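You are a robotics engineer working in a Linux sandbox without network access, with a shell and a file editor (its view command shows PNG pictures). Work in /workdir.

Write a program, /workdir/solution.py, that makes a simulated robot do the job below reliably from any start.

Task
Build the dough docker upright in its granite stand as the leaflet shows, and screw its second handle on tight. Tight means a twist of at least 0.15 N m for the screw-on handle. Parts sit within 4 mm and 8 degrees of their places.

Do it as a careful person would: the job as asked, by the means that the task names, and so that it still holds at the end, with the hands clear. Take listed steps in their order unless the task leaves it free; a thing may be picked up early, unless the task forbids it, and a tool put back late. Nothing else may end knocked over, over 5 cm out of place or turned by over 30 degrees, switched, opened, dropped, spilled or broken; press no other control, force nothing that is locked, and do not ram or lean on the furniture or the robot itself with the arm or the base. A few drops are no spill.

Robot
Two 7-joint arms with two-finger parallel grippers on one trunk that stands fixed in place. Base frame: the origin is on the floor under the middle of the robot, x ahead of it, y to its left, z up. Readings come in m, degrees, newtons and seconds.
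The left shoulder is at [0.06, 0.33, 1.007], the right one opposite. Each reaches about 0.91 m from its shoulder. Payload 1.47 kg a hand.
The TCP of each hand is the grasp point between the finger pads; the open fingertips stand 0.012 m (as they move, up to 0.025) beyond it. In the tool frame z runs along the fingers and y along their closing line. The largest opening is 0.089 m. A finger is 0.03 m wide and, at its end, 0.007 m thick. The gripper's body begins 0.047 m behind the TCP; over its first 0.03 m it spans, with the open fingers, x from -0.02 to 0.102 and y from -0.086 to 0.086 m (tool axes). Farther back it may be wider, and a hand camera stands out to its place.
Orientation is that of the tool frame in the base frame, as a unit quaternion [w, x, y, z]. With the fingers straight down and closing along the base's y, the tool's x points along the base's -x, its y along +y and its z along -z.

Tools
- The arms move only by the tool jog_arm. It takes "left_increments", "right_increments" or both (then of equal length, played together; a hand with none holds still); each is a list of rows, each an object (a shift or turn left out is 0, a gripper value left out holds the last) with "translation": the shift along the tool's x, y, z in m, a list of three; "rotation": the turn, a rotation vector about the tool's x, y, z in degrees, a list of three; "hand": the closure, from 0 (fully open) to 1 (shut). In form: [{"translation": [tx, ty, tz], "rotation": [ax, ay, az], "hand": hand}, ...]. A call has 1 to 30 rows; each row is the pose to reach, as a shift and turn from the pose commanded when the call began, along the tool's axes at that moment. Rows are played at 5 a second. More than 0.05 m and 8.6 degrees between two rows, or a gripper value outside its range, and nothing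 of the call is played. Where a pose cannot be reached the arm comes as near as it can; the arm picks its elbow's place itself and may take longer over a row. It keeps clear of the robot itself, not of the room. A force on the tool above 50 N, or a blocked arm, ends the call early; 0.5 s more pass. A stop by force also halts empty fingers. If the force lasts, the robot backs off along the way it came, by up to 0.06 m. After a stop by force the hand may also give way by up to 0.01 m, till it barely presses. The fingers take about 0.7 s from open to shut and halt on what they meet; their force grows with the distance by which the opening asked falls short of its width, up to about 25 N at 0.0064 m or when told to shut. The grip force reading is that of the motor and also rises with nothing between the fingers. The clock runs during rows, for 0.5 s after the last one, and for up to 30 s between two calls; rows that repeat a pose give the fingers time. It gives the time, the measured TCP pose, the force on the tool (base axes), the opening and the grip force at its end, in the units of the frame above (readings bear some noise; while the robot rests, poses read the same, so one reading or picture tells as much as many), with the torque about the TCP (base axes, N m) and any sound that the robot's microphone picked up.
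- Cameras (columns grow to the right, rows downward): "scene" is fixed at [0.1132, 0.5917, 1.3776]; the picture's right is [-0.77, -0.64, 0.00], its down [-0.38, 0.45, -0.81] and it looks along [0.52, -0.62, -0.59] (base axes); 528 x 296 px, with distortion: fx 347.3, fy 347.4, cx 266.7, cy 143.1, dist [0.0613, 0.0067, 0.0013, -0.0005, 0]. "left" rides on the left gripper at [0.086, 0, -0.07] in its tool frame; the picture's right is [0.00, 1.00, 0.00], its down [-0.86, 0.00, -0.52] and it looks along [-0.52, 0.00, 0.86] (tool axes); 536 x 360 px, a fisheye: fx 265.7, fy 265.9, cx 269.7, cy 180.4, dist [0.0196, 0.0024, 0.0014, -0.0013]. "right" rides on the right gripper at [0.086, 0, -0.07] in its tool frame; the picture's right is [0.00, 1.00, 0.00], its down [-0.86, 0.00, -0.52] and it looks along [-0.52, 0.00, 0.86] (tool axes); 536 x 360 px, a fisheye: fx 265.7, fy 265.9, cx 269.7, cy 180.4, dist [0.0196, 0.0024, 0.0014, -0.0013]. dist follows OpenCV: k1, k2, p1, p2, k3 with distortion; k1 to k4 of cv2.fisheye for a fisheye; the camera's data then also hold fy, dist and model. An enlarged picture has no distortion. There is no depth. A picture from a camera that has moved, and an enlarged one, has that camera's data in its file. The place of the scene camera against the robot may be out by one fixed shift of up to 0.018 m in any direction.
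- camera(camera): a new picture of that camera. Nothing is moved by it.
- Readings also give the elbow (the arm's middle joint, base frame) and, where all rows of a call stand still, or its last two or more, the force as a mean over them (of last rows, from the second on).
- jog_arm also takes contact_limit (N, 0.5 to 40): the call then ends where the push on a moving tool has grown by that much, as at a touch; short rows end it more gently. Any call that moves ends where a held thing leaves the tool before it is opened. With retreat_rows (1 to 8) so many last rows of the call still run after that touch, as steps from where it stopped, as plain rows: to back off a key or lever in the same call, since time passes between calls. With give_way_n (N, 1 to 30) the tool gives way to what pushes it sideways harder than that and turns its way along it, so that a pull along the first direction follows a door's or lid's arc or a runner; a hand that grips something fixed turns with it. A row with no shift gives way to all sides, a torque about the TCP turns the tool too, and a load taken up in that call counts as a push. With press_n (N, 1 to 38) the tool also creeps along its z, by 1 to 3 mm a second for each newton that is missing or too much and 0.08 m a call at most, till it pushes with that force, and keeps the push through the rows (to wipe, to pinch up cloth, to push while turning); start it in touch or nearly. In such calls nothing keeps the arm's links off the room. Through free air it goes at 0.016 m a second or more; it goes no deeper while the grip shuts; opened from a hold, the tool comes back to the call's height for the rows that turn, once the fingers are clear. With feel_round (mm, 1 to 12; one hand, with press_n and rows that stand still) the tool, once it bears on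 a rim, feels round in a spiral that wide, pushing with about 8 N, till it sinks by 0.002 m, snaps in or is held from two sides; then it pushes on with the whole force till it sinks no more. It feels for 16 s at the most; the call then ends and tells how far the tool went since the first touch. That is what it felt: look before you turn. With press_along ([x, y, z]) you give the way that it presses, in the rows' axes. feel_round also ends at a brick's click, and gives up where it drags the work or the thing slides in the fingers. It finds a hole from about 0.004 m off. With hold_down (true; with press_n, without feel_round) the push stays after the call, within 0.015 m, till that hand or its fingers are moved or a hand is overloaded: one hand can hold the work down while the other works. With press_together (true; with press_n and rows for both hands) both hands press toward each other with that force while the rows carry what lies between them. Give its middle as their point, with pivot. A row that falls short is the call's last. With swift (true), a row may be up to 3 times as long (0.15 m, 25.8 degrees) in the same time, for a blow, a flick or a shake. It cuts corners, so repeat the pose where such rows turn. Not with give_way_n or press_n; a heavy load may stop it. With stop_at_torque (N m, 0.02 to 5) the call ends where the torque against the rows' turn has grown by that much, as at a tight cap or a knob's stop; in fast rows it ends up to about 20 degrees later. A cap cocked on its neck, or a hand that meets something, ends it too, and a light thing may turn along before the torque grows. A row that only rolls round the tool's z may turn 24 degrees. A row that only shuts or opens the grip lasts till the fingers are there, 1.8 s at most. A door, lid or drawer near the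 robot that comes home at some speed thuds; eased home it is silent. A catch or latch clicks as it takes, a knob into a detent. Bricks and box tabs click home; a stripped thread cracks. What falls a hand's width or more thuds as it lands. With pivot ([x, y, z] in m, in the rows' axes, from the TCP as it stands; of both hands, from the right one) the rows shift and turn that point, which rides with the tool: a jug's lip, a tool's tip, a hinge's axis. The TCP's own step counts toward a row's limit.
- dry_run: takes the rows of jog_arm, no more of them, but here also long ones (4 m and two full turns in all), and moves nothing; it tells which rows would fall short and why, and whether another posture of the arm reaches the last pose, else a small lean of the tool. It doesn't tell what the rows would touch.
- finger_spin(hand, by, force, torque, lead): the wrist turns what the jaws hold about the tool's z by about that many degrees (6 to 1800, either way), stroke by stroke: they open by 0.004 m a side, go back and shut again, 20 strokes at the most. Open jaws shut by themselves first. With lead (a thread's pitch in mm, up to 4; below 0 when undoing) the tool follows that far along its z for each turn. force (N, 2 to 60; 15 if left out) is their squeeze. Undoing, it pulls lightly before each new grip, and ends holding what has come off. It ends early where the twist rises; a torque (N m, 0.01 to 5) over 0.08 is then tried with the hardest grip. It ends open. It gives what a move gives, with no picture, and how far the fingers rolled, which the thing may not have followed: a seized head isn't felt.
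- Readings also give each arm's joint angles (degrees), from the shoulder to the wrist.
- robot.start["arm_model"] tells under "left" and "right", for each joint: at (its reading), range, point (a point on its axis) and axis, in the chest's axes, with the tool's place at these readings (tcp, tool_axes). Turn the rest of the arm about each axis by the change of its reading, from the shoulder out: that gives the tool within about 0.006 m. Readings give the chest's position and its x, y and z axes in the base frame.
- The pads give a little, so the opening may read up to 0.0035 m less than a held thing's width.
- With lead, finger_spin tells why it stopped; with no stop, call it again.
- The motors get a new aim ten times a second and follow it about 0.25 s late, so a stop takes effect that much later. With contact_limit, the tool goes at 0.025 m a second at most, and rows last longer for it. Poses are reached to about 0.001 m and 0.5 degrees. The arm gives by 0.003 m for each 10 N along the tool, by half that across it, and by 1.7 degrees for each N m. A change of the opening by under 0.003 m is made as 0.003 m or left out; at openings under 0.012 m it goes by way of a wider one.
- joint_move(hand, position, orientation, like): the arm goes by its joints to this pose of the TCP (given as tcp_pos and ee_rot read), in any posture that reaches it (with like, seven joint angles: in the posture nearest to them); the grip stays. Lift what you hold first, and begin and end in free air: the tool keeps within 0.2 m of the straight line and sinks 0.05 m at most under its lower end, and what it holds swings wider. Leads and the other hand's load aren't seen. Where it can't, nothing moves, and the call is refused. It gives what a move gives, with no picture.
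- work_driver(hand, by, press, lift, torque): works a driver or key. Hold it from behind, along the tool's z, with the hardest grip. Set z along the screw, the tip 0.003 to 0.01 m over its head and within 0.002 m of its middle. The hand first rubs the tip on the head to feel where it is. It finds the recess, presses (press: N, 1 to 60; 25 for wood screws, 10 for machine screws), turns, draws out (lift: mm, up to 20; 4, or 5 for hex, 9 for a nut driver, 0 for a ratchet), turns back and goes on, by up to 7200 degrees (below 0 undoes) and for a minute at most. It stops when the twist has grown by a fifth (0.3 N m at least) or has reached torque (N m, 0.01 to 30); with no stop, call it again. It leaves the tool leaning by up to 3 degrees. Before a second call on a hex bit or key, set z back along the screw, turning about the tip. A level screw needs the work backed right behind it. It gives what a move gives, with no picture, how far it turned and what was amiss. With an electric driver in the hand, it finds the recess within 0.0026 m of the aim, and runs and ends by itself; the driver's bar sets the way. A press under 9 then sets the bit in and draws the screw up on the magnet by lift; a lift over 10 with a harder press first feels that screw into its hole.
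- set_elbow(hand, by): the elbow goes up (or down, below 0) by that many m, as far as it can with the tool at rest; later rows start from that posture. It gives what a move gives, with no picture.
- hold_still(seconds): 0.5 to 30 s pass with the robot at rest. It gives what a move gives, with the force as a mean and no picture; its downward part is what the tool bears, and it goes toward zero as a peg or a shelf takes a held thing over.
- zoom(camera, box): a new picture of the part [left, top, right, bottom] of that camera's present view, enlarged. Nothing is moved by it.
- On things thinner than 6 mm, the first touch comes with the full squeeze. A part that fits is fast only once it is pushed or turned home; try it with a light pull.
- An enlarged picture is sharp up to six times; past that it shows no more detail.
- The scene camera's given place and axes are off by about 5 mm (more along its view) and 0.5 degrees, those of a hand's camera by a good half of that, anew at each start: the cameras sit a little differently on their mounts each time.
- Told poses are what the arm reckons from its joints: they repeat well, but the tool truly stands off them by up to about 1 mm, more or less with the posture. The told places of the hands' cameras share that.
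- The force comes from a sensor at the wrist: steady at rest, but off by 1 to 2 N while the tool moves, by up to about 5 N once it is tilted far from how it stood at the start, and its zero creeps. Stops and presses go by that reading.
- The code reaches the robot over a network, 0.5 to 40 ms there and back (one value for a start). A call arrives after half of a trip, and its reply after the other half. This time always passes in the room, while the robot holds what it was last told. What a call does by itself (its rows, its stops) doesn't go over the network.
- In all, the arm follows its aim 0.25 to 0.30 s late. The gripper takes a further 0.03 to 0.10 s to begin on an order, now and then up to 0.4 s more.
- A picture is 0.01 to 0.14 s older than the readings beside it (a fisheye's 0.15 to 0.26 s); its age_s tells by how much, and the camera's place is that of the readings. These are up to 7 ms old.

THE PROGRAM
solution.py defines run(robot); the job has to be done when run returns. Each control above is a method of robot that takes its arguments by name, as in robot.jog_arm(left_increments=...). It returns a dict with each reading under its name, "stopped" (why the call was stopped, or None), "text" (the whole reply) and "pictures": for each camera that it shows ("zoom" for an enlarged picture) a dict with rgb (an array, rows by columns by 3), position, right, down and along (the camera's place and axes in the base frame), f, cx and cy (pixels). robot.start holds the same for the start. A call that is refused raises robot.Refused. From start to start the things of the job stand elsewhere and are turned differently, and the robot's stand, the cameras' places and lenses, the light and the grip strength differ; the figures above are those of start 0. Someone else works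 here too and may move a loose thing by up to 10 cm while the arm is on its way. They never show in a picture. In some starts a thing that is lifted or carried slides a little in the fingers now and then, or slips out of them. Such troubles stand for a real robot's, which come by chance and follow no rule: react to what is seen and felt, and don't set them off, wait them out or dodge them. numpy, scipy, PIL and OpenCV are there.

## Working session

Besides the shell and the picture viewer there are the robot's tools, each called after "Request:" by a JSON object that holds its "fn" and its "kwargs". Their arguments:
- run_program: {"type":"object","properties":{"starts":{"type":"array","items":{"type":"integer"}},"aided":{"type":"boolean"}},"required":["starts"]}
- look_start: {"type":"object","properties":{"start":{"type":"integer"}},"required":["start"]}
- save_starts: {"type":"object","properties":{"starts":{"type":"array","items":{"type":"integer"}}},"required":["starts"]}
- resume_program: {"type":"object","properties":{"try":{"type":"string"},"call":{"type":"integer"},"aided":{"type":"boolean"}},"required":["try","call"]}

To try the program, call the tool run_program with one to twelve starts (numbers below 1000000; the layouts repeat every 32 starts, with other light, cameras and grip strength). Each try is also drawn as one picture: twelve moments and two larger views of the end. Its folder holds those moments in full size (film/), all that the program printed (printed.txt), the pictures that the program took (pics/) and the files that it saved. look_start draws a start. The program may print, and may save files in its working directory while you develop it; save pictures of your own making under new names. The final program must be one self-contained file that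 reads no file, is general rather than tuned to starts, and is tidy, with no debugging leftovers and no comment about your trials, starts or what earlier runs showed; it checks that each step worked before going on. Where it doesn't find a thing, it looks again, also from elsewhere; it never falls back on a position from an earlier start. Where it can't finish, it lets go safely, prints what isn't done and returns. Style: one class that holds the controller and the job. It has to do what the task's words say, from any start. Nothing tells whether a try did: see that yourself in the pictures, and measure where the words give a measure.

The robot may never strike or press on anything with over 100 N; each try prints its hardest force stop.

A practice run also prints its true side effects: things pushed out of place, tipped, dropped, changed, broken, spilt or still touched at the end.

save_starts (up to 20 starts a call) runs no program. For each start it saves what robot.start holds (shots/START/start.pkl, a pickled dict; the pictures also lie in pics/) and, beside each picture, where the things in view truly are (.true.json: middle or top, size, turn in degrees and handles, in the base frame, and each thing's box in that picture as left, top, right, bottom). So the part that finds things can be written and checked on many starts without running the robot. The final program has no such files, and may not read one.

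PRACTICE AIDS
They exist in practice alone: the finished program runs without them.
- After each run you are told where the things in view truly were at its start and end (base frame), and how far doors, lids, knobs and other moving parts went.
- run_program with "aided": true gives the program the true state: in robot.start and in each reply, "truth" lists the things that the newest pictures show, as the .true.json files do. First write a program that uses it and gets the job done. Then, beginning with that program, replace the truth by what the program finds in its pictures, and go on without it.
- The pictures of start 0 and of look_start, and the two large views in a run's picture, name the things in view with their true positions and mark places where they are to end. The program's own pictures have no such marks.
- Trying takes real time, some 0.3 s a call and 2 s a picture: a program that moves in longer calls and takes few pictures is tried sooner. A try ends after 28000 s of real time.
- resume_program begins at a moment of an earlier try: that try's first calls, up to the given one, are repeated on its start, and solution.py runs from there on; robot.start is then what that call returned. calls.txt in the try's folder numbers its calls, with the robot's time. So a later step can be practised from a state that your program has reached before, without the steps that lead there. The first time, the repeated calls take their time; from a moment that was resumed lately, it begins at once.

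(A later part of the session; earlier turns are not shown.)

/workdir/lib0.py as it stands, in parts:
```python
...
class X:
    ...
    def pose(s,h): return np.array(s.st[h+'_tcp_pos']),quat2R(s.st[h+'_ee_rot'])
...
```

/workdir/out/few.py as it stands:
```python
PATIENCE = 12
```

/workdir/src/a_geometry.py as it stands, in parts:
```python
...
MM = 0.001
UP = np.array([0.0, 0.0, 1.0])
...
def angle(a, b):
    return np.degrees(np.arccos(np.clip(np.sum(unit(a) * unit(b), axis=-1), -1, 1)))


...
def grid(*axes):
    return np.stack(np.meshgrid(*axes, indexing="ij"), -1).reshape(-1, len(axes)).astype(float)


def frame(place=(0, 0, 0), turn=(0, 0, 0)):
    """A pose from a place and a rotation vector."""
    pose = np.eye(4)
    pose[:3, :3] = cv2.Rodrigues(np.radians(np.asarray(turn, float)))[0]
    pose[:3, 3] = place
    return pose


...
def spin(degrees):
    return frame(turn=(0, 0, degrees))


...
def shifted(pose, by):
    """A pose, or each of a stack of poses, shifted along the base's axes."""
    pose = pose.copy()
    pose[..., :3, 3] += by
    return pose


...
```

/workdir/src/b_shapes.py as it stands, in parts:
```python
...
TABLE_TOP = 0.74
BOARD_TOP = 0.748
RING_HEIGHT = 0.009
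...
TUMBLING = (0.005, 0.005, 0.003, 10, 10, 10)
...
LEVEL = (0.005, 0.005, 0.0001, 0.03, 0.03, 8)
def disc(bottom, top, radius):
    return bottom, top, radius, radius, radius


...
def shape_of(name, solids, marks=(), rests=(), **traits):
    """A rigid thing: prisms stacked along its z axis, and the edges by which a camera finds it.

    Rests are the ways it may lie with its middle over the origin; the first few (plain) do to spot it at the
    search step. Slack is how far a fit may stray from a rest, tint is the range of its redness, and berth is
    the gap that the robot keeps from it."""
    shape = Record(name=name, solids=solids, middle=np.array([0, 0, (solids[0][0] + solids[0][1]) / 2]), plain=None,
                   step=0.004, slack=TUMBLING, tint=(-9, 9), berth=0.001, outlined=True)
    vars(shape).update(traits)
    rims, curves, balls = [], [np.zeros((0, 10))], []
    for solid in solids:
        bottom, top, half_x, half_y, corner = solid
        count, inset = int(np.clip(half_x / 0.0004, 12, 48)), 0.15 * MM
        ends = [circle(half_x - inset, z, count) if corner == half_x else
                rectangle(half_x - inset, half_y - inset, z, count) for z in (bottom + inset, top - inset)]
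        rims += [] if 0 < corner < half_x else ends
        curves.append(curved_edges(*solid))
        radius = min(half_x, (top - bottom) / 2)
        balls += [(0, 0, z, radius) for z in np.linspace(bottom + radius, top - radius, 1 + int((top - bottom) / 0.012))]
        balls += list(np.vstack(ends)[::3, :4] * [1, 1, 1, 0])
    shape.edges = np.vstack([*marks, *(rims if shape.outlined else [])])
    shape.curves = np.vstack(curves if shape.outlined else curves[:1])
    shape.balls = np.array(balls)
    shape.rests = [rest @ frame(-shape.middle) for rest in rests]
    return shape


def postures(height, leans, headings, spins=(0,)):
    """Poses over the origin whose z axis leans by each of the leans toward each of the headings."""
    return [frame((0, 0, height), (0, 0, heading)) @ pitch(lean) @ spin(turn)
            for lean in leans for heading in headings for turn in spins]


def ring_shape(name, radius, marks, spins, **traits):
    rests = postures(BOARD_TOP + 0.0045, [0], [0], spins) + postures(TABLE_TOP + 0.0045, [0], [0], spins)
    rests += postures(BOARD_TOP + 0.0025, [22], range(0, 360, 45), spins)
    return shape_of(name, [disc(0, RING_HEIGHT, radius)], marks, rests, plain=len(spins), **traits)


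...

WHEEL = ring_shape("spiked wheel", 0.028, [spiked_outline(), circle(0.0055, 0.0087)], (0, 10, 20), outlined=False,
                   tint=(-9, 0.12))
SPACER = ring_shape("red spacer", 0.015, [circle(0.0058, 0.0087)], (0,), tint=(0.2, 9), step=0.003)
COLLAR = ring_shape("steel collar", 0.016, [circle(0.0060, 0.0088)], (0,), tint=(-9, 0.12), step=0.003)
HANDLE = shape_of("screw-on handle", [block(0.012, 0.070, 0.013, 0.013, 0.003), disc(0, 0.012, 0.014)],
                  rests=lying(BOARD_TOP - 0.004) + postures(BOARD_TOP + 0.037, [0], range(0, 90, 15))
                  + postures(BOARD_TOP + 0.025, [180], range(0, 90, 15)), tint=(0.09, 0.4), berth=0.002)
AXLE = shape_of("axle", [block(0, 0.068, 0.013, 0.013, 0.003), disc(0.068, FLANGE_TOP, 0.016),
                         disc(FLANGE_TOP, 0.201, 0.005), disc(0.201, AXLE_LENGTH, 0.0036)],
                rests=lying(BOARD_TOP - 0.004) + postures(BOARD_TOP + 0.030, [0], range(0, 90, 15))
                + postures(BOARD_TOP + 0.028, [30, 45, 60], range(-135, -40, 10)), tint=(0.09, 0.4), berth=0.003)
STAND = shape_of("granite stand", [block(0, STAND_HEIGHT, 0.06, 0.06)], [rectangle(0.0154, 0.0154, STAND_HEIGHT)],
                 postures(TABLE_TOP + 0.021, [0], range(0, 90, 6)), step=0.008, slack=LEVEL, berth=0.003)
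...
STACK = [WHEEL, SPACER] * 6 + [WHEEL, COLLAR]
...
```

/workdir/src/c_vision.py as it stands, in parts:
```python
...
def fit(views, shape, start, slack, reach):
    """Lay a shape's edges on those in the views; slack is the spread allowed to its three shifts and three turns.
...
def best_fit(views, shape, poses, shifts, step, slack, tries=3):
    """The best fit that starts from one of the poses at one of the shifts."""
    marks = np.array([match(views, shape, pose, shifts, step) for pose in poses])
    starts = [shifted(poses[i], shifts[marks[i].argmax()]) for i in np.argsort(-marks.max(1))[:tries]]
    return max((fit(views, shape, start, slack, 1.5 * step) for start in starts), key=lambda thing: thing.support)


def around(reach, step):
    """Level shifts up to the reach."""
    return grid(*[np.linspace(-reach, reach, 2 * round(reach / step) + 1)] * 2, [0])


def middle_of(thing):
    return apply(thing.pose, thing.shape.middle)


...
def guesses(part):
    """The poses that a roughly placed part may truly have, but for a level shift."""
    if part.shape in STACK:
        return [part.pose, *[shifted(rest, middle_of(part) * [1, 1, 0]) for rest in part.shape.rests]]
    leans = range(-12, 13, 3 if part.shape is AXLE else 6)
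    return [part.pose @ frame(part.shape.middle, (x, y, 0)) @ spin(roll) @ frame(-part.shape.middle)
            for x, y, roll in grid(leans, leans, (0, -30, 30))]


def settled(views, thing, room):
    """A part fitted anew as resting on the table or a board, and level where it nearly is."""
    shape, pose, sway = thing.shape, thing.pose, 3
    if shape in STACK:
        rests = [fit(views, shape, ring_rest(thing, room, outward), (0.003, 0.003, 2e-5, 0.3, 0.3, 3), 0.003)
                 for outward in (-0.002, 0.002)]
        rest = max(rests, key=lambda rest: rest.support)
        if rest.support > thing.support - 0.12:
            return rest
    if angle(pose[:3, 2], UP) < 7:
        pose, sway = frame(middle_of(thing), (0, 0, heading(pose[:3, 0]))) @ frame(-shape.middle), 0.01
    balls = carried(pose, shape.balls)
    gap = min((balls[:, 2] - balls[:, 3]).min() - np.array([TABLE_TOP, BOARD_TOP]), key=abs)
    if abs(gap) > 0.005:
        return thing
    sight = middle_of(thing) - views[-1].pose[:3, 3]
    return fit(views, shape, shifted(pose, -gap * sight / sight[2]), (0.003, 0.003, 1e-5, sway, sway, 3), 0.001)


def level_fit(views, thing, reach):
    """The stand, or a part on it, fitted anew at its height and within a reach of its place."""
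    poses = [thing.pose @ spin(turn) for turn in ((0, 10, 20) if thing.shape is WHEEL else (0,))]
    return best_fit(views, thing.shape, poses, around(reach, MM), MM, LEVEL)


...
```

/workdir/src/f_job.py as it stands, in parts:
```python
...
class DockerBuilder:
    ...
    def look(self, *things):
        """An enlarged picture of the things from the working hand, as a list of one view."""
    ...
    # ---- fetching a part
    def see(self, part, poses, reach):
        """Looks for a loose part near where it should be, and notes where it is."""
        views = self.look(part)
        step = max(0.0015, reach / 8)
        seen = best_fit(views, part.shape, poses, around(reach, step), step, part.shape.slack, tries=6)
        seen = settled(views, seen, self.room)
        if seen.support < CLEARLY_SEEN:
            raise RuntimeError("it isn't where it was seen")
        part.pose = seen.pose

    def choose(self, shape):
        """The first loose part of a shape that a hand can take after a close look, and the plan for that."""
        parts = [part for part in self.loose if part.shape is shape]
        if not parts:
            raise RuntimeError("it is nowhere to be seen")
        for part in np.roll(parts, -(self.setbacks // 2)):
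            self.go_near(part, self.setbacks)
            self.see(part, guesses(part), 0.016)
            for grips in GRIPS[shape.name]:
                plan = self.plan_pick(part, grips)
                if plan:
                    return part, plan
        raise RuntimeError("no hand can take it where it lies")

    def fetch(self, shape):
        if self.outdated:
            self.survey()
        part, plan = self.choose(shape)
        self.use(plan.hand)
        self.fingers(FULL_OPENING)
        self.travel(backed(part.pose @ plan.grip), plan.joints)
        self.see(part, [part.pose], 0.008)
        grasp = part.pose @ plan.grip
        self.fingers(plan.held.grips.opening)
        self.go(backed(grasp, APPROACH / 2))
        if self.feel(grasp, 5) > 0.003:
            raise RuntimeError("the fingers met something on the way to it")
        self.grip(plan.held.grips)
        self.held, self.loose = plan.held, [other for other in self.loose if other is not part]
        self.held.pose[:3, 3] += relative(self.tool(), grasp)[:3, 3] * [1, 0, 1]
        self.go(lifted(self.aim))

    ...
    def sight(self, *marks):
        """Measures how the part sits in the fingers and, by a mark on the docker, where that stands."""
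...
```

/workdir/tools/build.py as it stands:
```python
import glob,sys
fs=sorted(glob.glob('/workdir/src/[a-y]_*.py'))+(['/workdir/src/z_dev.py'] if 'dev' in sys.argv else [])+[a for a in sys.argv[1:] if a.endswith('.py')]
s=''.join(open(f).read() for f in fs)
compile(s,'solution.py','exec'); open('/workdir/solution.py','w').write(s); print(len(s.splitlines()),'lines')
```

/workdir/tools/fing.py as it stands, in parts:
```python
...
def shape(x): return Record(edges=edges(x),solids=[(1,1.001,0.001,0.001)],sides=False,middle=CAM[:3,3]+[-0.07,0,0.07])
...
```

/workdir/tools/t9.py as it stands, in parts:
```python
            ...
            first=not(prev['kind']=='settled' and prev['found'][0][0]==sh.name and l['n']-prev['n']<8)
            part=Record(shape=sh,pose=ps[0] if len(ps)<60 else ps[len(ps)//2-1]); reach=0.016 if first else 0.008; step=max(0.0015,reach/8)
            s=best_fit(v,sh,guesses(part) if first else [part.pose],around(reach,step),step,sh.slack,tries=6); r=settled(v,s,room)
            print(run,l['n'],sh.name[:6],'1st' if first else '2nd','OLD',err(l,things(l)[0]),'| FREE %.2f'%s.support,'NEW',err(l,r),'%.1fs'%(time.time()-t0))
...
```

```bash
cd /workdir && cat > tools/ed.py <<'EOF'
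def sub(f,a,b):
    s=open(f).read(); assert s.count(a)==1,(f,a,s.count(a)); open(f,'w').write(s.replace(a,b))
A,B,C,D,E,F,Z=[f'/workdir/src/{n}.py' for n in ('a_geometry','b_shapes','c_vision','d_arm','e_plans','f_job','z_dev')]
EOF
cd tools && python - <<'EOF'
from ed import *
sub(C,'''    if part.shape in STACK:
        return [part.pose, *[shifted(rest, middle_of(part) * [1, 1, 0]) for rest in part.shape.rests]]
    leans = range(-12, 13, 3 if part.shape is AXLE else 6)
    return [part.pose @ frame(part.shape.middle, (x, y, 0)) @ spin(roll) @ frame(-part.shape.middle)
            for x, y, roll in grid(leans, leans, (0, -30, 30))]
''','''    shape = part.shape
    return [part.pose @ frame(shape.middle, (x, y, 0)) @ spin(roll) @ frame(-shape.middle)
            for x, y, roll in grid(shape.leans, shape.leans, shape.rolls)]
''')
sub(C,'''    poses = [thing.pose @ spin(turn) for turn in ((0, 10, 20) if thing.shape is WHEEL else (0,))]
    return best_fit(views, thing.shape, poses, around(reach, MM), MM, LEVEL)
''','''    poses = [thing.pose @ spin(roll) for roll in thing.shape.rolls]
    return best_fit(views, thing.shape, poses, around(reach, MM), MM, LEVEL)
''')
sub(B,'''    search step. Slack is how far a fit may stray from a rest, tint is the range of its redness, and berth is
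    the gap that the robot keeps from it."""''','''    search step. Leans and rolls are the turns that are tried on a close look. Slack is how far a fit may stray
    from its start, tint is the range of its redness, and berth is the gap that the robot keeps from it."""''')
sub(B,"step=0.004, slack=TUMBLING, tint=(-9, 9), berth=0.001, outlined=True)","step=0.004, leans=(0, -18, 18), rolls=(0,), slack=TUMBLING, tint=(-9, 9), berth=0.001, outlined=True)")
sub(B,'''def ring_shape(name, radius, marks, spins, **traits):
    rests = postures(BOARD_TOP + 0.0045, [0], [0], spins) + postures(TABLE_TOP + 0.0045, [0], [0], spins)
    rests += postures(BOARD_TOP + 0.0025, [22], range(0, 360, 45), spins)
    return shape_of(name, [disc(0, RING_HEIGHT, radius)], marks, rests, plain=len(spins), **traits)
''','''def ring_shape(name, radius, marks, rolls, **traits):
    rests = postures(BOARD_TOP + 0.0045, [0], [0], rolls) + postures(TABLE_TOP + 0.0045, [0], [0], rolls)
    rests += postures(BOARD_TOP + 0.0025, [22], range(0, 360, 45), rolls)
    return shape_of(name, [disc(0, RING_HEIGHT, radius)], marks, rests, plain=len(rolls), rolls=rolls, **traits)
''')
sub(B,"(0, 10, 20), outlined=False","(0, -10, 10), outlined=False")
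sub(B,'ring_shape("steel collar", 0.016,','ring_shape("steel collar", 0.0157,')
sub(B,'''                  + postures(BOARD_TOP + 0.025, [180], range(0, 90, 15)), tint=(0.09, 0.4), berth=0.002)''','''                  + postures(BOARD_TOP + 0.025, [180], range(0, 90, 15)),
                  leans=range(-12, 13, 6), rolls=(0, -30, 30), tint=(0.09, 0.4), berth=0.002)''')
sub(B,'''range(-135, -40, 10)), tint=(0.09, 0.4), berth=0.003)''','''range(-135, -40, 10)),
                leans=range(-12, 13, 3), rolls=(0, -30, 30), tint=(0.09, 0.4), berth=0.003)''')
sub(F,"def see(self, part, poses, reach):","def see(self, part, reach):")
sub(F,"best_fit(views, part.shape, poses, around(reach, step), step, part.shape.slack, tries=6)","best_fit(views, part.shape, guesses(part), around(reach, step), step, part.shape.slack, tries=6)")
sub(F,"self.see(part, guesses(part), 0.016)","self.see(part, 0.016)")
sub(F,"self.see(part, [part.pose], 0.008)","self.see(part, 0.008)")
sub('/workdir/tools/t9.py',"guesses(part) if first else [part.pose]","guesses(part)")
sub('/workdir/tools/t9.py',"ps[0] if len(ps)<60 else ps[len(ps)//2-1]","ps[0] if len(ps)<70 else ps[len(ps)//2-1]")
EOF
cd .. && python tools/t9.py 18.6,18.0 | cut -c1-150
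```

```text
18.6 33 axle 1st OLD sup 0.27 tilt 51.7/46 err [ 1.6 -3.  -5.2] | FREE 0.68 NEW sup 0.67 tilt 46.7/46 err [0.3 0.3 0.9] 0.8s
18.6 57 axle 1st OLD sup 0.30 tilt 34.7/46 err [ 1.3  5.1 13.4] | FREE 0.68 NEW sup 0.68 tilt 45.1/46 err [0.6 0.6 2.6] 0.9s
18.6 81 axle 1st OLD sup 0.36 tilt 50.4/46 err [2.4 1.  4.3] | FREE 0.53 NEW sup 0.56 tilt 45.3/46 err [ 0.3 -0.   2.5] 0.9s
18.6 105 axle 1st OLD sup 0.26 tilt 91.6/46 err [ 47.  365.2 -66.3] | FREE 0.28 NEW sup 0.28 tilt 104.4/46 err [ 43.2 372.7 -80.5] 0.6s
18.6 129 axle 1st OLD sup 0.45 tilt 46.3/46 err [ 0.6 -0.   1.1] | FREE 0.55 NEW sup 0.60 tilt 48.7/46 err [-0.6 -2.2 -0.9] 0.6s
18.6 132 axle 2nd OLD sup 0.58 tilt 46.2/46 err [ 0.  -0.9  1.3] | FREE 0.56 NEW sup 0.51 tilt 48.4/46 err [ 0.  -1.3  0.2] 0.6s
18.6 181 axle 1st OLD sup 0.73 tilt  0.0/ 0 err [-1.8  0.2  0.2] | FREE 0.76 NEW sup 0.75 tilt  0.0/ 0 err [-1.8  0.2  0.2] 0.7s
18.6 184 axle 2nd OLD sup 0.45 tilt  0.0/ 0 err [-1.9 -0.4  0.2] | FREE 0.67 NEW sup 0.61 tilt  0.0/ 0 err [-0.9 -0.1  0.3] 0.7s
18.6 203 spiked 1st OLD sup 0.90 tilt  0.0/ 0 err [-0.2  0.4  0.5] | FREE 0.90 NEW sup 0.90 tilt  0.0/ 0 err [-0.2  0.4  0.5] 0.2s
18.6 206 spiked 2nd OLD sup 0.89 tilt  0.0/ 0 err [-0.3  0.7  0.5] | FREE 0.89 NEW sup 0.89 tilt  0.0/ 0 err [-0.3  0.7  0.5] 0.2s
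18.6 225 red sp 1st OLD sup 0.69 tilt 25.5/25 err [-1.4  0.1  0.2] | FREE 0.69 NEW sup 0.66 tilt 26.5/25 err [-1.2  0.1  0.7] 0.2s
18.6 228 red sp 2nd OLD sup 0.71 tilt 23.5/25 err [-1.1 -0.2 -0.2] | FREE 0.74 NEW sup 0.72 tilt 25.7/25 err [-0.9  0.4  0.6] 0.2s
18.6 247 spiked 1st OLD sup 0.89 tilt  0.0/ 0 err [-0.1  0.5  0.5] | FREE 0.90 NEW sup 0.90 tilt  0.0/ 0 err [-0.1  0.5  0.5] 0.2s
18.6 250 spiked 2nd OLD sup 0.89 tilt  0.0/ 0 err [-0.2  0.8  0.5] | FREE 0.89 NEW sup 0.89 tilt  0.0/ 0 err [-0.2  0.8  0.5] 0.2s
18.6 269 red sp 1st OLD sup 0.66 tilt  0.0/ 0 err [-1.2 -0.2  0.5] | FREE 0.67 NEW sup 0.66 tilt  0.0/ 0 err [-1.2 -0.2  0.5] 0.2s
18.6 273 red sp 2nd OLD sup 0.18 tilt  0.0/ 0 err [ 36.4 -34.9   0.5] | FREE 0.21 NEW sup 0.19 tilt  0.0/ 0 err [ 38.2 -34.7   0.5] 0.2s
18.6 298 red sp 1st OLD sup 0.70 tilt  0.0/ 0 err [-0.8  0.7  0.5] | FREE 0.71 NEW sup 0.69 tilt  0.0/ 0 err [-0.7  0.8  0.5] 0.2s
18.6 301 red sp 2nd OLD sup 0.70 tilt  0.0/ 0 err [-0.   0.9  0.5] | FREE 0.72 NEW sup 0.70 tilt  0.0/ 0 err [-0.   0.9  0.5] 0.2s
18.6 319 spiked 1st OLD sup 0.89 tilt  0.0/ 0 err [-0.1  0.5  0.5] | FREE 0.90 NEW sup 0.89 tilt  0.0/ 0 err [-0.1  0.5  0.5] 0.2s
18.6 322 spiked 2nd OLD sup 0.88 tilt  0.0/ 0 err [-0.2  0.4  0.5] | FREE 0.89 NEW sup 0.89 tilt  0.0/ 0 err [-0.2  0.4  0.5] 0.2s
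18.6 341 red sp 1st OLD sup 0.71 tilt  0.0/ 0 err [-0.7  0.3  0.5] | FREE 0.72 NEW sup 0.71 tilt  0.0/ 0 err [-0.7  0.3  0.5] 0.2s
18.6 344 red sp 2nd OLD sup 0.65 tilt  0.0/ 0 err [-0.4 -0.1  0.5] | FREE 0.64 NEW sup 0.64 tilt  0.0/ 0 err [-0.4 -0.1  0.5] 0.2s
18.6 363 spiked 1st OLD sup 0.89 tilt  0.0/ 0 err [-0.4  0.3  0.5] | FREE 0.90 NEW sup 0.89 tilt  0.0/ 0 err [-0.4  0.3  0.5] 0.2s
18.6 366 spiked 2nd OLD sup 0.89 tilt  0.0/ 0 err [-0.2  0.6  0.5] | FREE 0.90 NEW sup 0.89 tilt  0.0/ 0 err [-0.2  0.6  0.5] 0.2s
18.6 385 red sp 1st OLD sup 0.68 tilt  0.0/ 0 err [-1.2 -0.4  0.5] | FREE 0.73 NEW sup 0.67 tilt  0.1/ 0 err [-1.2 -0.3  0.5] 0.2s
18.6 388 red sp 2nd OLD sup 0.72 tilt  0.0/ 0 err [-0.6  0.4  0.5] | FREE 0.72 NEW sup 0.72 tilt  0.0/ 0 err [-0.6  0.4  0.5] 0.2s
18.6 407 spiked 1st OLD sup 0.81 tilt  0.0/ 0 err [-0.3  0.2  0.5] | FREE 0.82 NEW sup 0.81 tilt  0.0/ 0 err [-0.3  0.2  0.5] 0.2s
18.6 410 spiked 2nd OLD sup 0.88 tilt  0.0/ 0 err [-0.5  0.2  0.5] | FREE 0.88 NEW sup 0.88 tilt  0.0/ 0 err [-0.5  0.2  0.5] 0.2s
18.6 429 red sp 1st OLD sup 0.70 tilt  0.0/ 0 err [-0.3  0.9  0.5] | FREE 0.71 NEW sup 0.70 tilt  0.0/ 0 err [-0.3  0.9  0.5] 0.2s
18.6 432 red sp 2nd OLD sup 0.70 tilt  0.0/ 0 err [-0.5  0.8  0.5] | FREE 0.72 NEW sup 0.71 tilt  0.0/ 0 err [-0.5  0.9  0.5] 0.2s
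18.6 451 spiked 1st OLD sup 0.84 tilt  0.0/ 0 err [0.1 0.1 0.5] | FREE 0.84 NEW sup 0.84 tilt  0.0/ 0 err [0.1 0.1 0.5] 0.2s
18.6 457 spiked 2nd OLD sup 0.89 tilt  0.0/ 0 err [-1.2  0.3  0.5] | FREE 0.90 NEW sup 0.89 tilt  0.0/ 0 err [-1.2  0.3  0.5] 0.2s
18.6 475 red sp 1st OLD sup 0.63 tilt  0.0/ 0 err [-0.6  0.6  0.5] | FREE 0.65 NEW sup 0.64 tilt  0.0/ 0 err [-0.6  0.6  0.5] 0.2s
18.6 478 red sp 2nd OLD sup 0.64 tilt  0.0/ 0 err [-0.7  0.1  0.5] | FREE 0.65 NEW sup 0.64 tilt  0.0/ 0 err [-0.7  0.1  0.5] 0.2s
18.6 496 spiked 1st OLD sup 0.82 tilt  0.0/ 0 err [ 0.1 -0.   0.5] | FREE 0.82 NEW sup 0.82 tilt  0.0/ 0 err [ 0.1 -0.   0.5] 0.2s
18.6 501 spiked 2nd OLD sup 0.88 tilt  0.0/ 0 err [-0.8  0.   0.5] | FREE 0.88 NEW sup 0.88 tilt  0.0/ 0 err [-0.8  0.   0.5] 0.2s
18.6 519 steel  1st OLD sup 0.65 tilt 21.9/21 err [-0.4  0.8 -0.2] | FREE 0.66 NEW sup 0.61 tilt 20.0/21 err [-0.6  0.8 -0.4] 0.2s
18.6 523 steel  2nd OLD sup 0.73 tilt 29.6/21 err [ 3.6  2.3 -4.7] | FREE 0.76 NEW sup 0.72 tilt 22.5/21 err [-0.1  0.6  0.2] 0.2s
18.6 550 steel  1st OLD sup 0.65 tilt 20.4/21 err [-0.5  1.3 -0.5] | FREE 0.65 NEW sup 0.64 tilt 18.9/21 err [-0.7  1.3 -0.7] 0.2s
18.6 554 steel  2nd OLD sup 0.62 tilt 26.6/21 err [0.6 1.5 0.8] | FREE 0.76 NEW sup 0.70 tilt 20.4/21 err [ 0.4  1.  -0.3] 0.2s
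18.6 572 screw- 1st OLD sup 0.62 tilt 97.4 | FREE 0.65 NEW sup 0.62 tilt 97.4 0.4s
18.6 575 screw- 2nd OLD sup 0.65 tilt 96.6 | FREE 0.73 NEW sup 0.64 tilt 96.6 0.3s
18.6 613 screw- 1st OLD sup 0.72 tilt 0.0 | FREE 0.74 NEW sup 0.72 tilt 0.0 0.4s
18.6 616 screw- 2nd OLD sup 0.73 tilt 0.0 | FREE 0.79 NEW sup 0.73 tilt 0.0 0.3s
18.0 33 axle 1st OLD sup 0.56 tilt  0.0/ 0 err [-0.5 -0.5  0.2] | FREE 0.66 NEW sup 0.56 tilt  0.0/ 0 err [-0.4 -0.5  0.2] 0.7s
18.0 36 axle 2nd OLD sup 0.52 tilt  0.0/ 0 err [-0.2 -0.1  0.2] | FREE 0.59 NEW sup 0.56 tilt  0.0/ 0 err [-0.1 -0.1  0.2] 0.8s
18.0 54 spiked 1st OLD sup 0.90 tilt  0.0/ 0 err [-0.2  0.5  0.5] | FREE 0.90 NEW sup 0.90 tilt  0.0/ 0 err [-0.2  0.5  0.5] 0.2s
18.0 57 spiked 2nd OLD sup 0.90 tilt  0.0/ 0 err [0.  0.4 0.5] | FREE 0.90 NEW sup 0.90 tilt  0.0/ 0 err [0.  0.4 0.5] 0.2s
18.0 76 red sp 1st OLD sup 0.73 tilt 19.7/20 err [ 0.1 -0.1  0.4] | FREE 0.73 NEW sup 0.72 tilt 17.9/20 err [-0.  -0.  -0.1] 0.2s
18.0 79 red sp 2nd OLD sup 0.76 tilt 19.1/20 err [ 0.2 -0.7  0. ] | FREE 0.78 NEW sup 0.73 tilt 19.4/20 err [ 0.1 -0.6  0.2] 0.2s
18.0 98 spiked 1st OLD sup 0.89 tilt  0.0/ 0 err [0.2 0.1 0.5] | FREE 0.90 NEW sup 0.89 tilt  0.0/ 0 err [0.2 0.1 0.5] 0.2s
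18.0 101 spiked 2nd OLD sup 0.90 tilt  0.0/ 0 err [0.2 0.  0.5] | FREE 0.90 NEW sup 0.90 tilt  0.0/ 0 err [0.2 0.  0.5] 0.2s
18.0 120 red sp 1st OLD sup 0.75 tilt 23.7/25 err [-0.1  0.1 -0.1] | FREE 0.75 NEW sup 0.70 tilt 26.3/25 err [0.2 0.1 0.7] 0.2s
18.0 123 red sp 2nd OLD sup 0.68 tilt 21.7/25 err [-0.2  1.5 -0.5] | FREE 0.74 NEW sup 0.72 tilt 26.8/25 err [-0.   0.7  0.8] 0.2s
18.0 142 spiked 1st OLD sup 0.88 tilt  0.0/ 0 err [-0.8 -0.4  0.5] | FREE 0.90 NEW sup 0.89 tilt  0.0/ 0 err [-0.8 -0.4  0.5] 0.2s
18.0 145 spiked 2nd OLD sup 0.89 tilt  0.0/ 0 err [-0.5 -0.6  0.5] | FREE 0.90 NEW sup 0.90 tilt  0.0/ 0 err [-0.5 -0.6  0.5] 0.2s
18.0 164 red sp 1st OLD sup 0.65 tilt  0.0/ 0 err [0.3 0.6 0.5] | FREE 0.71 NEW sup 0.66 tilt  0.0/ 0 err [0.3 0.7 0.5] 0.3s
18.0 167 red sp 2nd OLD sup 0.68 tilt  0.0/ 0 err [0.3 0.5 0.5] | FREE 0.75 NEW sup 0.69 tilt  0.0/ 0 err [0.4 0.5 0.5] 0.3s
18.0 186 spiked 1st OLD sup 0.89 tilt  0.0/ 0 err [0.4 0.2 0.5] | FREE 0.89 NEW sup 0.89 tilt  0.0/ 0 err [0.4 0.2 0.5] 0.3s
18.0 191 spiked 2nd OLD sup 0.87 tilt  0.0/ 0 err [-0.  -0.   0.5] | FREE 0.89 NEW sup 0.87 tilt  0.0/ 0 err [-0.  -0.   0.5] 0.2s
18.0 209 red sp 1st OLD sup 0.72 tilt  0.0/ 0 err [-0.1  0.5  0.5] | FREE 0.73 NEW sup 0.73 tilt  0.0/ 0 err [-0.2  0.5  0.5] 0.2s
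18.0 212 red sp 2nd OLD sup 0.68 tilt  0.0/ 0 err [0.  1.1 0.5] | FREE 0.70 NEW sup 0.68 tilt  0.0/ 0 err [-0.   1.1  0.5] 0.2s
18.0 230 spiked 1st OLD sup 0.88 tilt  0.0/ 0 err [-0.1  0.2  0.5] | FREE 0.89 NEW sup 0.88 tilt  0.0/ 0 err [-0.1  0.2  0.5] 0.2s
18.0 233 spiked 2nd OLD sup 0.88 tilt  0.0/ 0 err [-0.   0.   0.5] | FREE 0.88 NEW sup 0.88 tilt  0.0/ 0 err [-0.1  0.   0.5] 0.2s
18.0 252 red sp 1st OLD sup 0.70 tilt  0.0/ 0 err [-0.1  0.   0.5] | FREE 0.72 NEW sup 0.70 tilt  0.0/ 0 err [-0.2 -0.   0.5] 0.2s
18.0 255 red sp 2nd OLD sup 0.69 tilt  0.0/ 0 err [-0.5 -0.2  0.5] | FREE 0.73 NEW sup 0.69 tilt  0.0/ 0 err [-0.5 -0.2  0.5] 0.2s
18.0 274 spiked 1st OLD sup 0.90 tilt  0.0/ 0 err [-0.5  0.1  0.5] | FREE 0.90 NEW sup 0.90 tilt  0.0/ 0 err [-0.5  0.1  0.5] 0.2s
18.0 277 spiked 2nd OLD sup 0.89 tilt  0.0/ 0 err [-0.6 -0.2  0.5] | FREE 0.90 NEW sup 0.89 tilt  0.0/ 0 err [-0.6 -0.2  0.5] 0.2s
18.0 296 red sp 1st OLD sup 0.66 tilt  0.0/ 0 err [-0.3  0.   0.5] | FREE 0.71 NEW sup 0.67 tilt  0.1/ 0 err [-0.3  0.   0.5] 0.2s
18.0 299 red sp 2nd OLD sup 0.66 tilt  0.0/ 0 err [-0.3  0.2  0.5] | FREE 0.70 NEW sup 0.66 tilt  0.0/ 0 err [-0.4  0.3  0.5] 0.2s
18.0 318 spiked 1st OLD sup 0.87 tilt  0.0/ 0 err [0.  0.3 0.5] | FREE 0.88 NEW sup 0.87 tilt  0.0/ 0 err [0.  0.3 0.5] 0.3s
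18.0 321 spiked 2nd OLD sup 0.87 tilt  0.0/ 0 err [-0.1  0.1  0.5] | FREE 0.88 NEW sup 0.87 tilt  0.0/ 0 err [-0.1  0.1  0.5] 0.2s
18.0 340 steel  1st OLD sup 0.67 tilt 19.1/ 0 err [-1.5  1.1 -2.9] | FREE 0.74 NEW sup 0.65 tilt  0.0/ 0 err [ 0.  -0.3  0.5] 0.2s
18.0 365 steel  1st OLD sup 0.62 tilt 20.0/ 0 err [-1.5 -0.8 -2.6] | FREE 0.64 NEW sup 0.61 tilt  0.0/ 0 err [ 0.3 -0.1  0.5] 0.2s
18.0 368 steel  2nd OLD sup 0.73 tilt  0.0/ 0 err [ 0.1 -0.1  0.5] | FREE 0.73 NEW sup 0.58 tilt  0.0/ 0 err [0.2 0.3 0.5] 0.2s
18.0 386 screw- 1st OLD sup 0.68 tilt 92.9 | FREE 0.70 NEW sup 0.69 tilt 91.1 0.3s
18.0 389 screw- 2nd OLD sup 0.76 tilt 91.6 | FREE 0.75 NEW sup 0.75 tilt 91.6 0.3s
18.0 406 screw- 1st OLD sup 0.72 tilt 90.4 | FREE 0.74 NEW sup 0.72 tilt 90.4 0.3s
18.0 410 screw- 2nd OLD sup 0.82 tilt 90.8 | FREE 0.87 NEW sup 0.82 tilt 90.8 0.2s
18.0 428 screw- 1st OLD sup 0.67 tilt 0.0 | FREE 0.68 NEW sup 0.67 tilt 0.0 0.3s
18.0 432 screw- 2nd OLD sup 0.83 tilt 0.0 | FREE 0.85 NEW sup 0.64 tilt 8.6 0.3s
```

```bash
cd /workdir/tools && python - <<'EOF'
from ed import *
sub(B,'ring_shape("steel collar", 0.0157,','ring_shape("steel collar", 0.01585,')
sub(C,"rest.support > thing.support - 0.12","rest.support > 0.75 * thing.support")
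sub(C,"    if angle(pose[:3, 2], UP) < 7:","    elif angle(pose[:3, 2], UP) < 15:")
EOF
cd .. && python tools/t9.py 18.6,18.0 collar handle | cut -c1-150 && python tools/build.py dev out/few.py
```

```text
18.6 519 steel  1st OLD sup 0.65 tilt 21.9/21 err [-0.4  0.8 -0.2] | FREE 0.66 NEW sup 0.62 tilt 22.8/21 err [0.1 0.7 0.3] 0.2s
18.6 523 steel  2nd OLD sup 0.73 tilt 29.6/21 err [ 3.6  2.3 -4.7] | FREE 0.76 NEW sup 0.64 tilt 22.1/21 err [0.5 1.1 0.1] 0.2s
18.6 550 steel  1st OLD sup 0.65 tilt 20.4/21 err [-0.5  1.3 -0.5] | FREE 0.65 NEW sup 0.63 tilt 18.6/21 err [-0.9  1.2 -0.7] 0.2s
18.6 554 steel  2nd OLD sup 0.62 tilt 26.6/21 err [0.6 1.5 0.8] | FREE 0.77 NEW sup 0.69 tilt 20.9/21 err [ 0.1  1.  -0.1] 0.2s
18.6 572 screw- 1st OLD sup 0.62 tilt 97.4 | FREE 0.65 NEW sup 0.62 tilt 97.4 0.3s
18.6 575 screw- 2nd OLD sup 0.65 tilt 96.6 | FREE 0.73 NEW sup 0.64 tilt 96.6 0.2s
18.6 613 screw- 1st OLD sup 0.72 tilt 0.0 | FREE 0.74 NEW sup 0.72 tilt 0.0 0.3s
18.6 616 screw- 2nd OLD sup 0.73 tilt 0.0 | FREE 0.79 NEW sup 0.73 tilt 0.0 0.2s
18.0 340 steel  1st OLD sup 0.67 tilt 19.1/ 0 err [-1.5  1.1 -2.9] | FREE 0.75 NEW sup 0.73 tilt  0.1/ 0 err [-0.2 -0.3  0.5] 0.2s
18.0 365 steel  1st OLD sup 0.62 tilt 20.0/ 0 err [-1.5 -0.8 -2.6] | FREE 0.65 NEW sup 0.69 tilt  0.0/ 0 err [ 0.3 -0.3  0.5] 0.2s
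18.0 368 steel  2nd OLD sup 0.73 tilt  0.0/ 0 err [ 0.1 -0.1  0.5] | FREE 0.73 NEW sup 0.65 tilt  0.0/ 0 err [ 0.2 -0.   0.5] 0.2s
18.0 386 screw- 1st OLD sup 0.68 tilt 92.9 | FREE 0.70 NEW sup 0.69 tilt 91.1 0.3s
18.0 389 screw- 2nd OLD sup 0.76 tilt 91.6 | FREE 0.75 NEW sup 0.75 tilt 91.6 0.3s
18.0 406 screw- 1st OLD sup 0.72 tilt 90.4 | FREE 0.74 NEW sup 0.72 tilt 90.4 0.5s
18.0 410 screw- 2nd OLD sup 0.82 tilt 90.8 | FREE 0.87 NEW sup 0.82 tilt 90.8 0.3s
18.0 428 screw- 1st OLD sup 0.67 tilt 0.0 | FREE 0.68 NEW sup 0.67 tilt 0.0 0.4s
18.0 432 screw- 2nd OLD sup 0.83 tilt 0.0 | FREE 0.85 NEW sup 0.31 tilt 0.0 0.4s
1383 lines
```

```bash
cd /workdir/tools && python - <<'EOF'
from ed import *
sub(C,'''    return fit(views, shape, shifted(pose, -gap * sight / sight[2]), (0.003, 0.003, 1e-5, sway, sway, 3), 0.001)
''','''    return best_fit(views, shape, [shifted(pose, -gap * sight / sight[2])], around(0.006, MM), MM,
                    (0.003, 0.003, 1e-5, sway, sway, 3))
''')
EOF
cd .. && python tools/t9.py 18.6,18.0 axle handle | cut -c1-150 && python tools/build.py dev out/few.py
```

```text
18.6 33 axle 1st OLD sup 0.27 tilt 51.7/46 err [ 1.6 -3.  -5.2] | FREE 0.68 NEW sup 0.67 tilt 46.7/46 err [0.3 0.3 0.8] 0.8s
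18.6 57 axle 1st OLD sup 0.30 tilt 34.7/46 err [ 1.3  5.1 13.4] | FREE 0.68 NEW sup 0.68 tilt 45.1/46 err [0.6 0.6 2.6] 0.7s
18.6 81 axle 1st OLD sup 0.36 tilt 50.4/46 err [2.4 1.  4.3] | FREE 0.53 NEW sup 0.56 tilt 45.3/46 err [ 0.3 -0.   2.5] 0.5s
18.6 105 axle 1st OLD sup 0.26 tilt 91.6/46 err [ 47.  365.2 -66.3] | FREE 0.28 NEW sup 0.28 tilt 104.4/46 err [ 43.2 372.7 -80.5] 0.6s
18.6 129 axle 1st OLD sup 0.45 tilt 46.3/46 err [ 0.6 -0.   1.1] | FREE 0.55 NEW sup 0.60 tilt 46.9/46 err [-0.6 -0.3  0.7] 0.6s
18.6 132 axle 2nd OLD sup 0.58 tilt 46.2/46 err [ 0.  -0.9  1.3] | FREE 0.56 NEW sup 0.51 tilt 48.4/46 err [ 0.  -1.3  0.2] 0.6s
18.6 181 axle 1st OLD sup 0.73 tilt  0.0/ 0 err [-1.8  0.2  0.2] | FREE 0.76 NEW sup 0.75 tilt  0.0/ 0 err [-1.8  0.2  0.2] 0.8s
18.6 184 axle 2nd OLD sup 0.45 tilt  0.0/ 0 err [-1.9 -0.4  0.2] | FREE 0.67 NEW sup 0.61 tilt  0.0/ 0 err [-0.9 -0.1  0.3] 0.7s
18.6 572 screw- 1st OLD sup 0.62 tilt 97.4 | FREE 0.65 NEW sup 0.62 tilt 97.4 0.3s
18.6 575 screw- 2nd OLD sup 0.65 tilt 96.6 | FREE 0.73 NEW sup 0.58 tilt 97.9 0.3s
18.6 613 screw- 1st OLD sup 0.72 tilt 0.0 | FREE 0.74 NEW sup 0.72 tilt 0.0 0.3s
18.6 616 screw- 2nd OLD sup 0.73 tilt 0.0 | FREE 0.79 NEW sup 0.73 tilt 0.0 0.3s
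18.0 33 axle 1st OLD sup 0.56 tilt  0.0/ 0 err [-0.5 -0.5  0.2] | FREE 0.66 NEW sup 0.56 tilt  0.0/ 0 err [-0.4 -0.4  0.2] 0.5s
18.0 36 axle 2nd OLD sup 0.52 tilt  0.0/ 0 err [-0.2 -0.1  0.2] | FREE 0.59 NEW sup 0.56 tilt  0.0/ 0 err [-0.1 -0.1  0.2] 0.7s
18.0 386 screw- 1st OLD sup 0.68 tilt 92.9 | FREE 0.70 NEW sup 0.69 tilt 91.1 0.3s
18.0 389 screw- 2nd OLD sup 0.76 tilt 91.6 | FREE 0.75 NEW sup 0.75 tilt 91.6 0.4s
18.0 406 screw- 1st OLD sup 0.72 tilt 90.4 | FREE 0.74 NEW sup 0.72 tilt 90.4 0.4s
18.0 410 screw- 2nd OLD sup 0.82 tilt 90.8 | FREE 0.87 NEW sup 0.77 tilt 91.4 0.3s
18.0 428 screw- 1st OLD sup 0.67 tilt 0.0 | FREE 0.68 NEW sup 0.67 tilt 0.0 0.4s
18.0 432 screw- 2nd OLD sup 0.83 tilt 0.0 | FREE 0.85 NEW sup 0.83 tilt 0.0 0.4s
1384 lines
```

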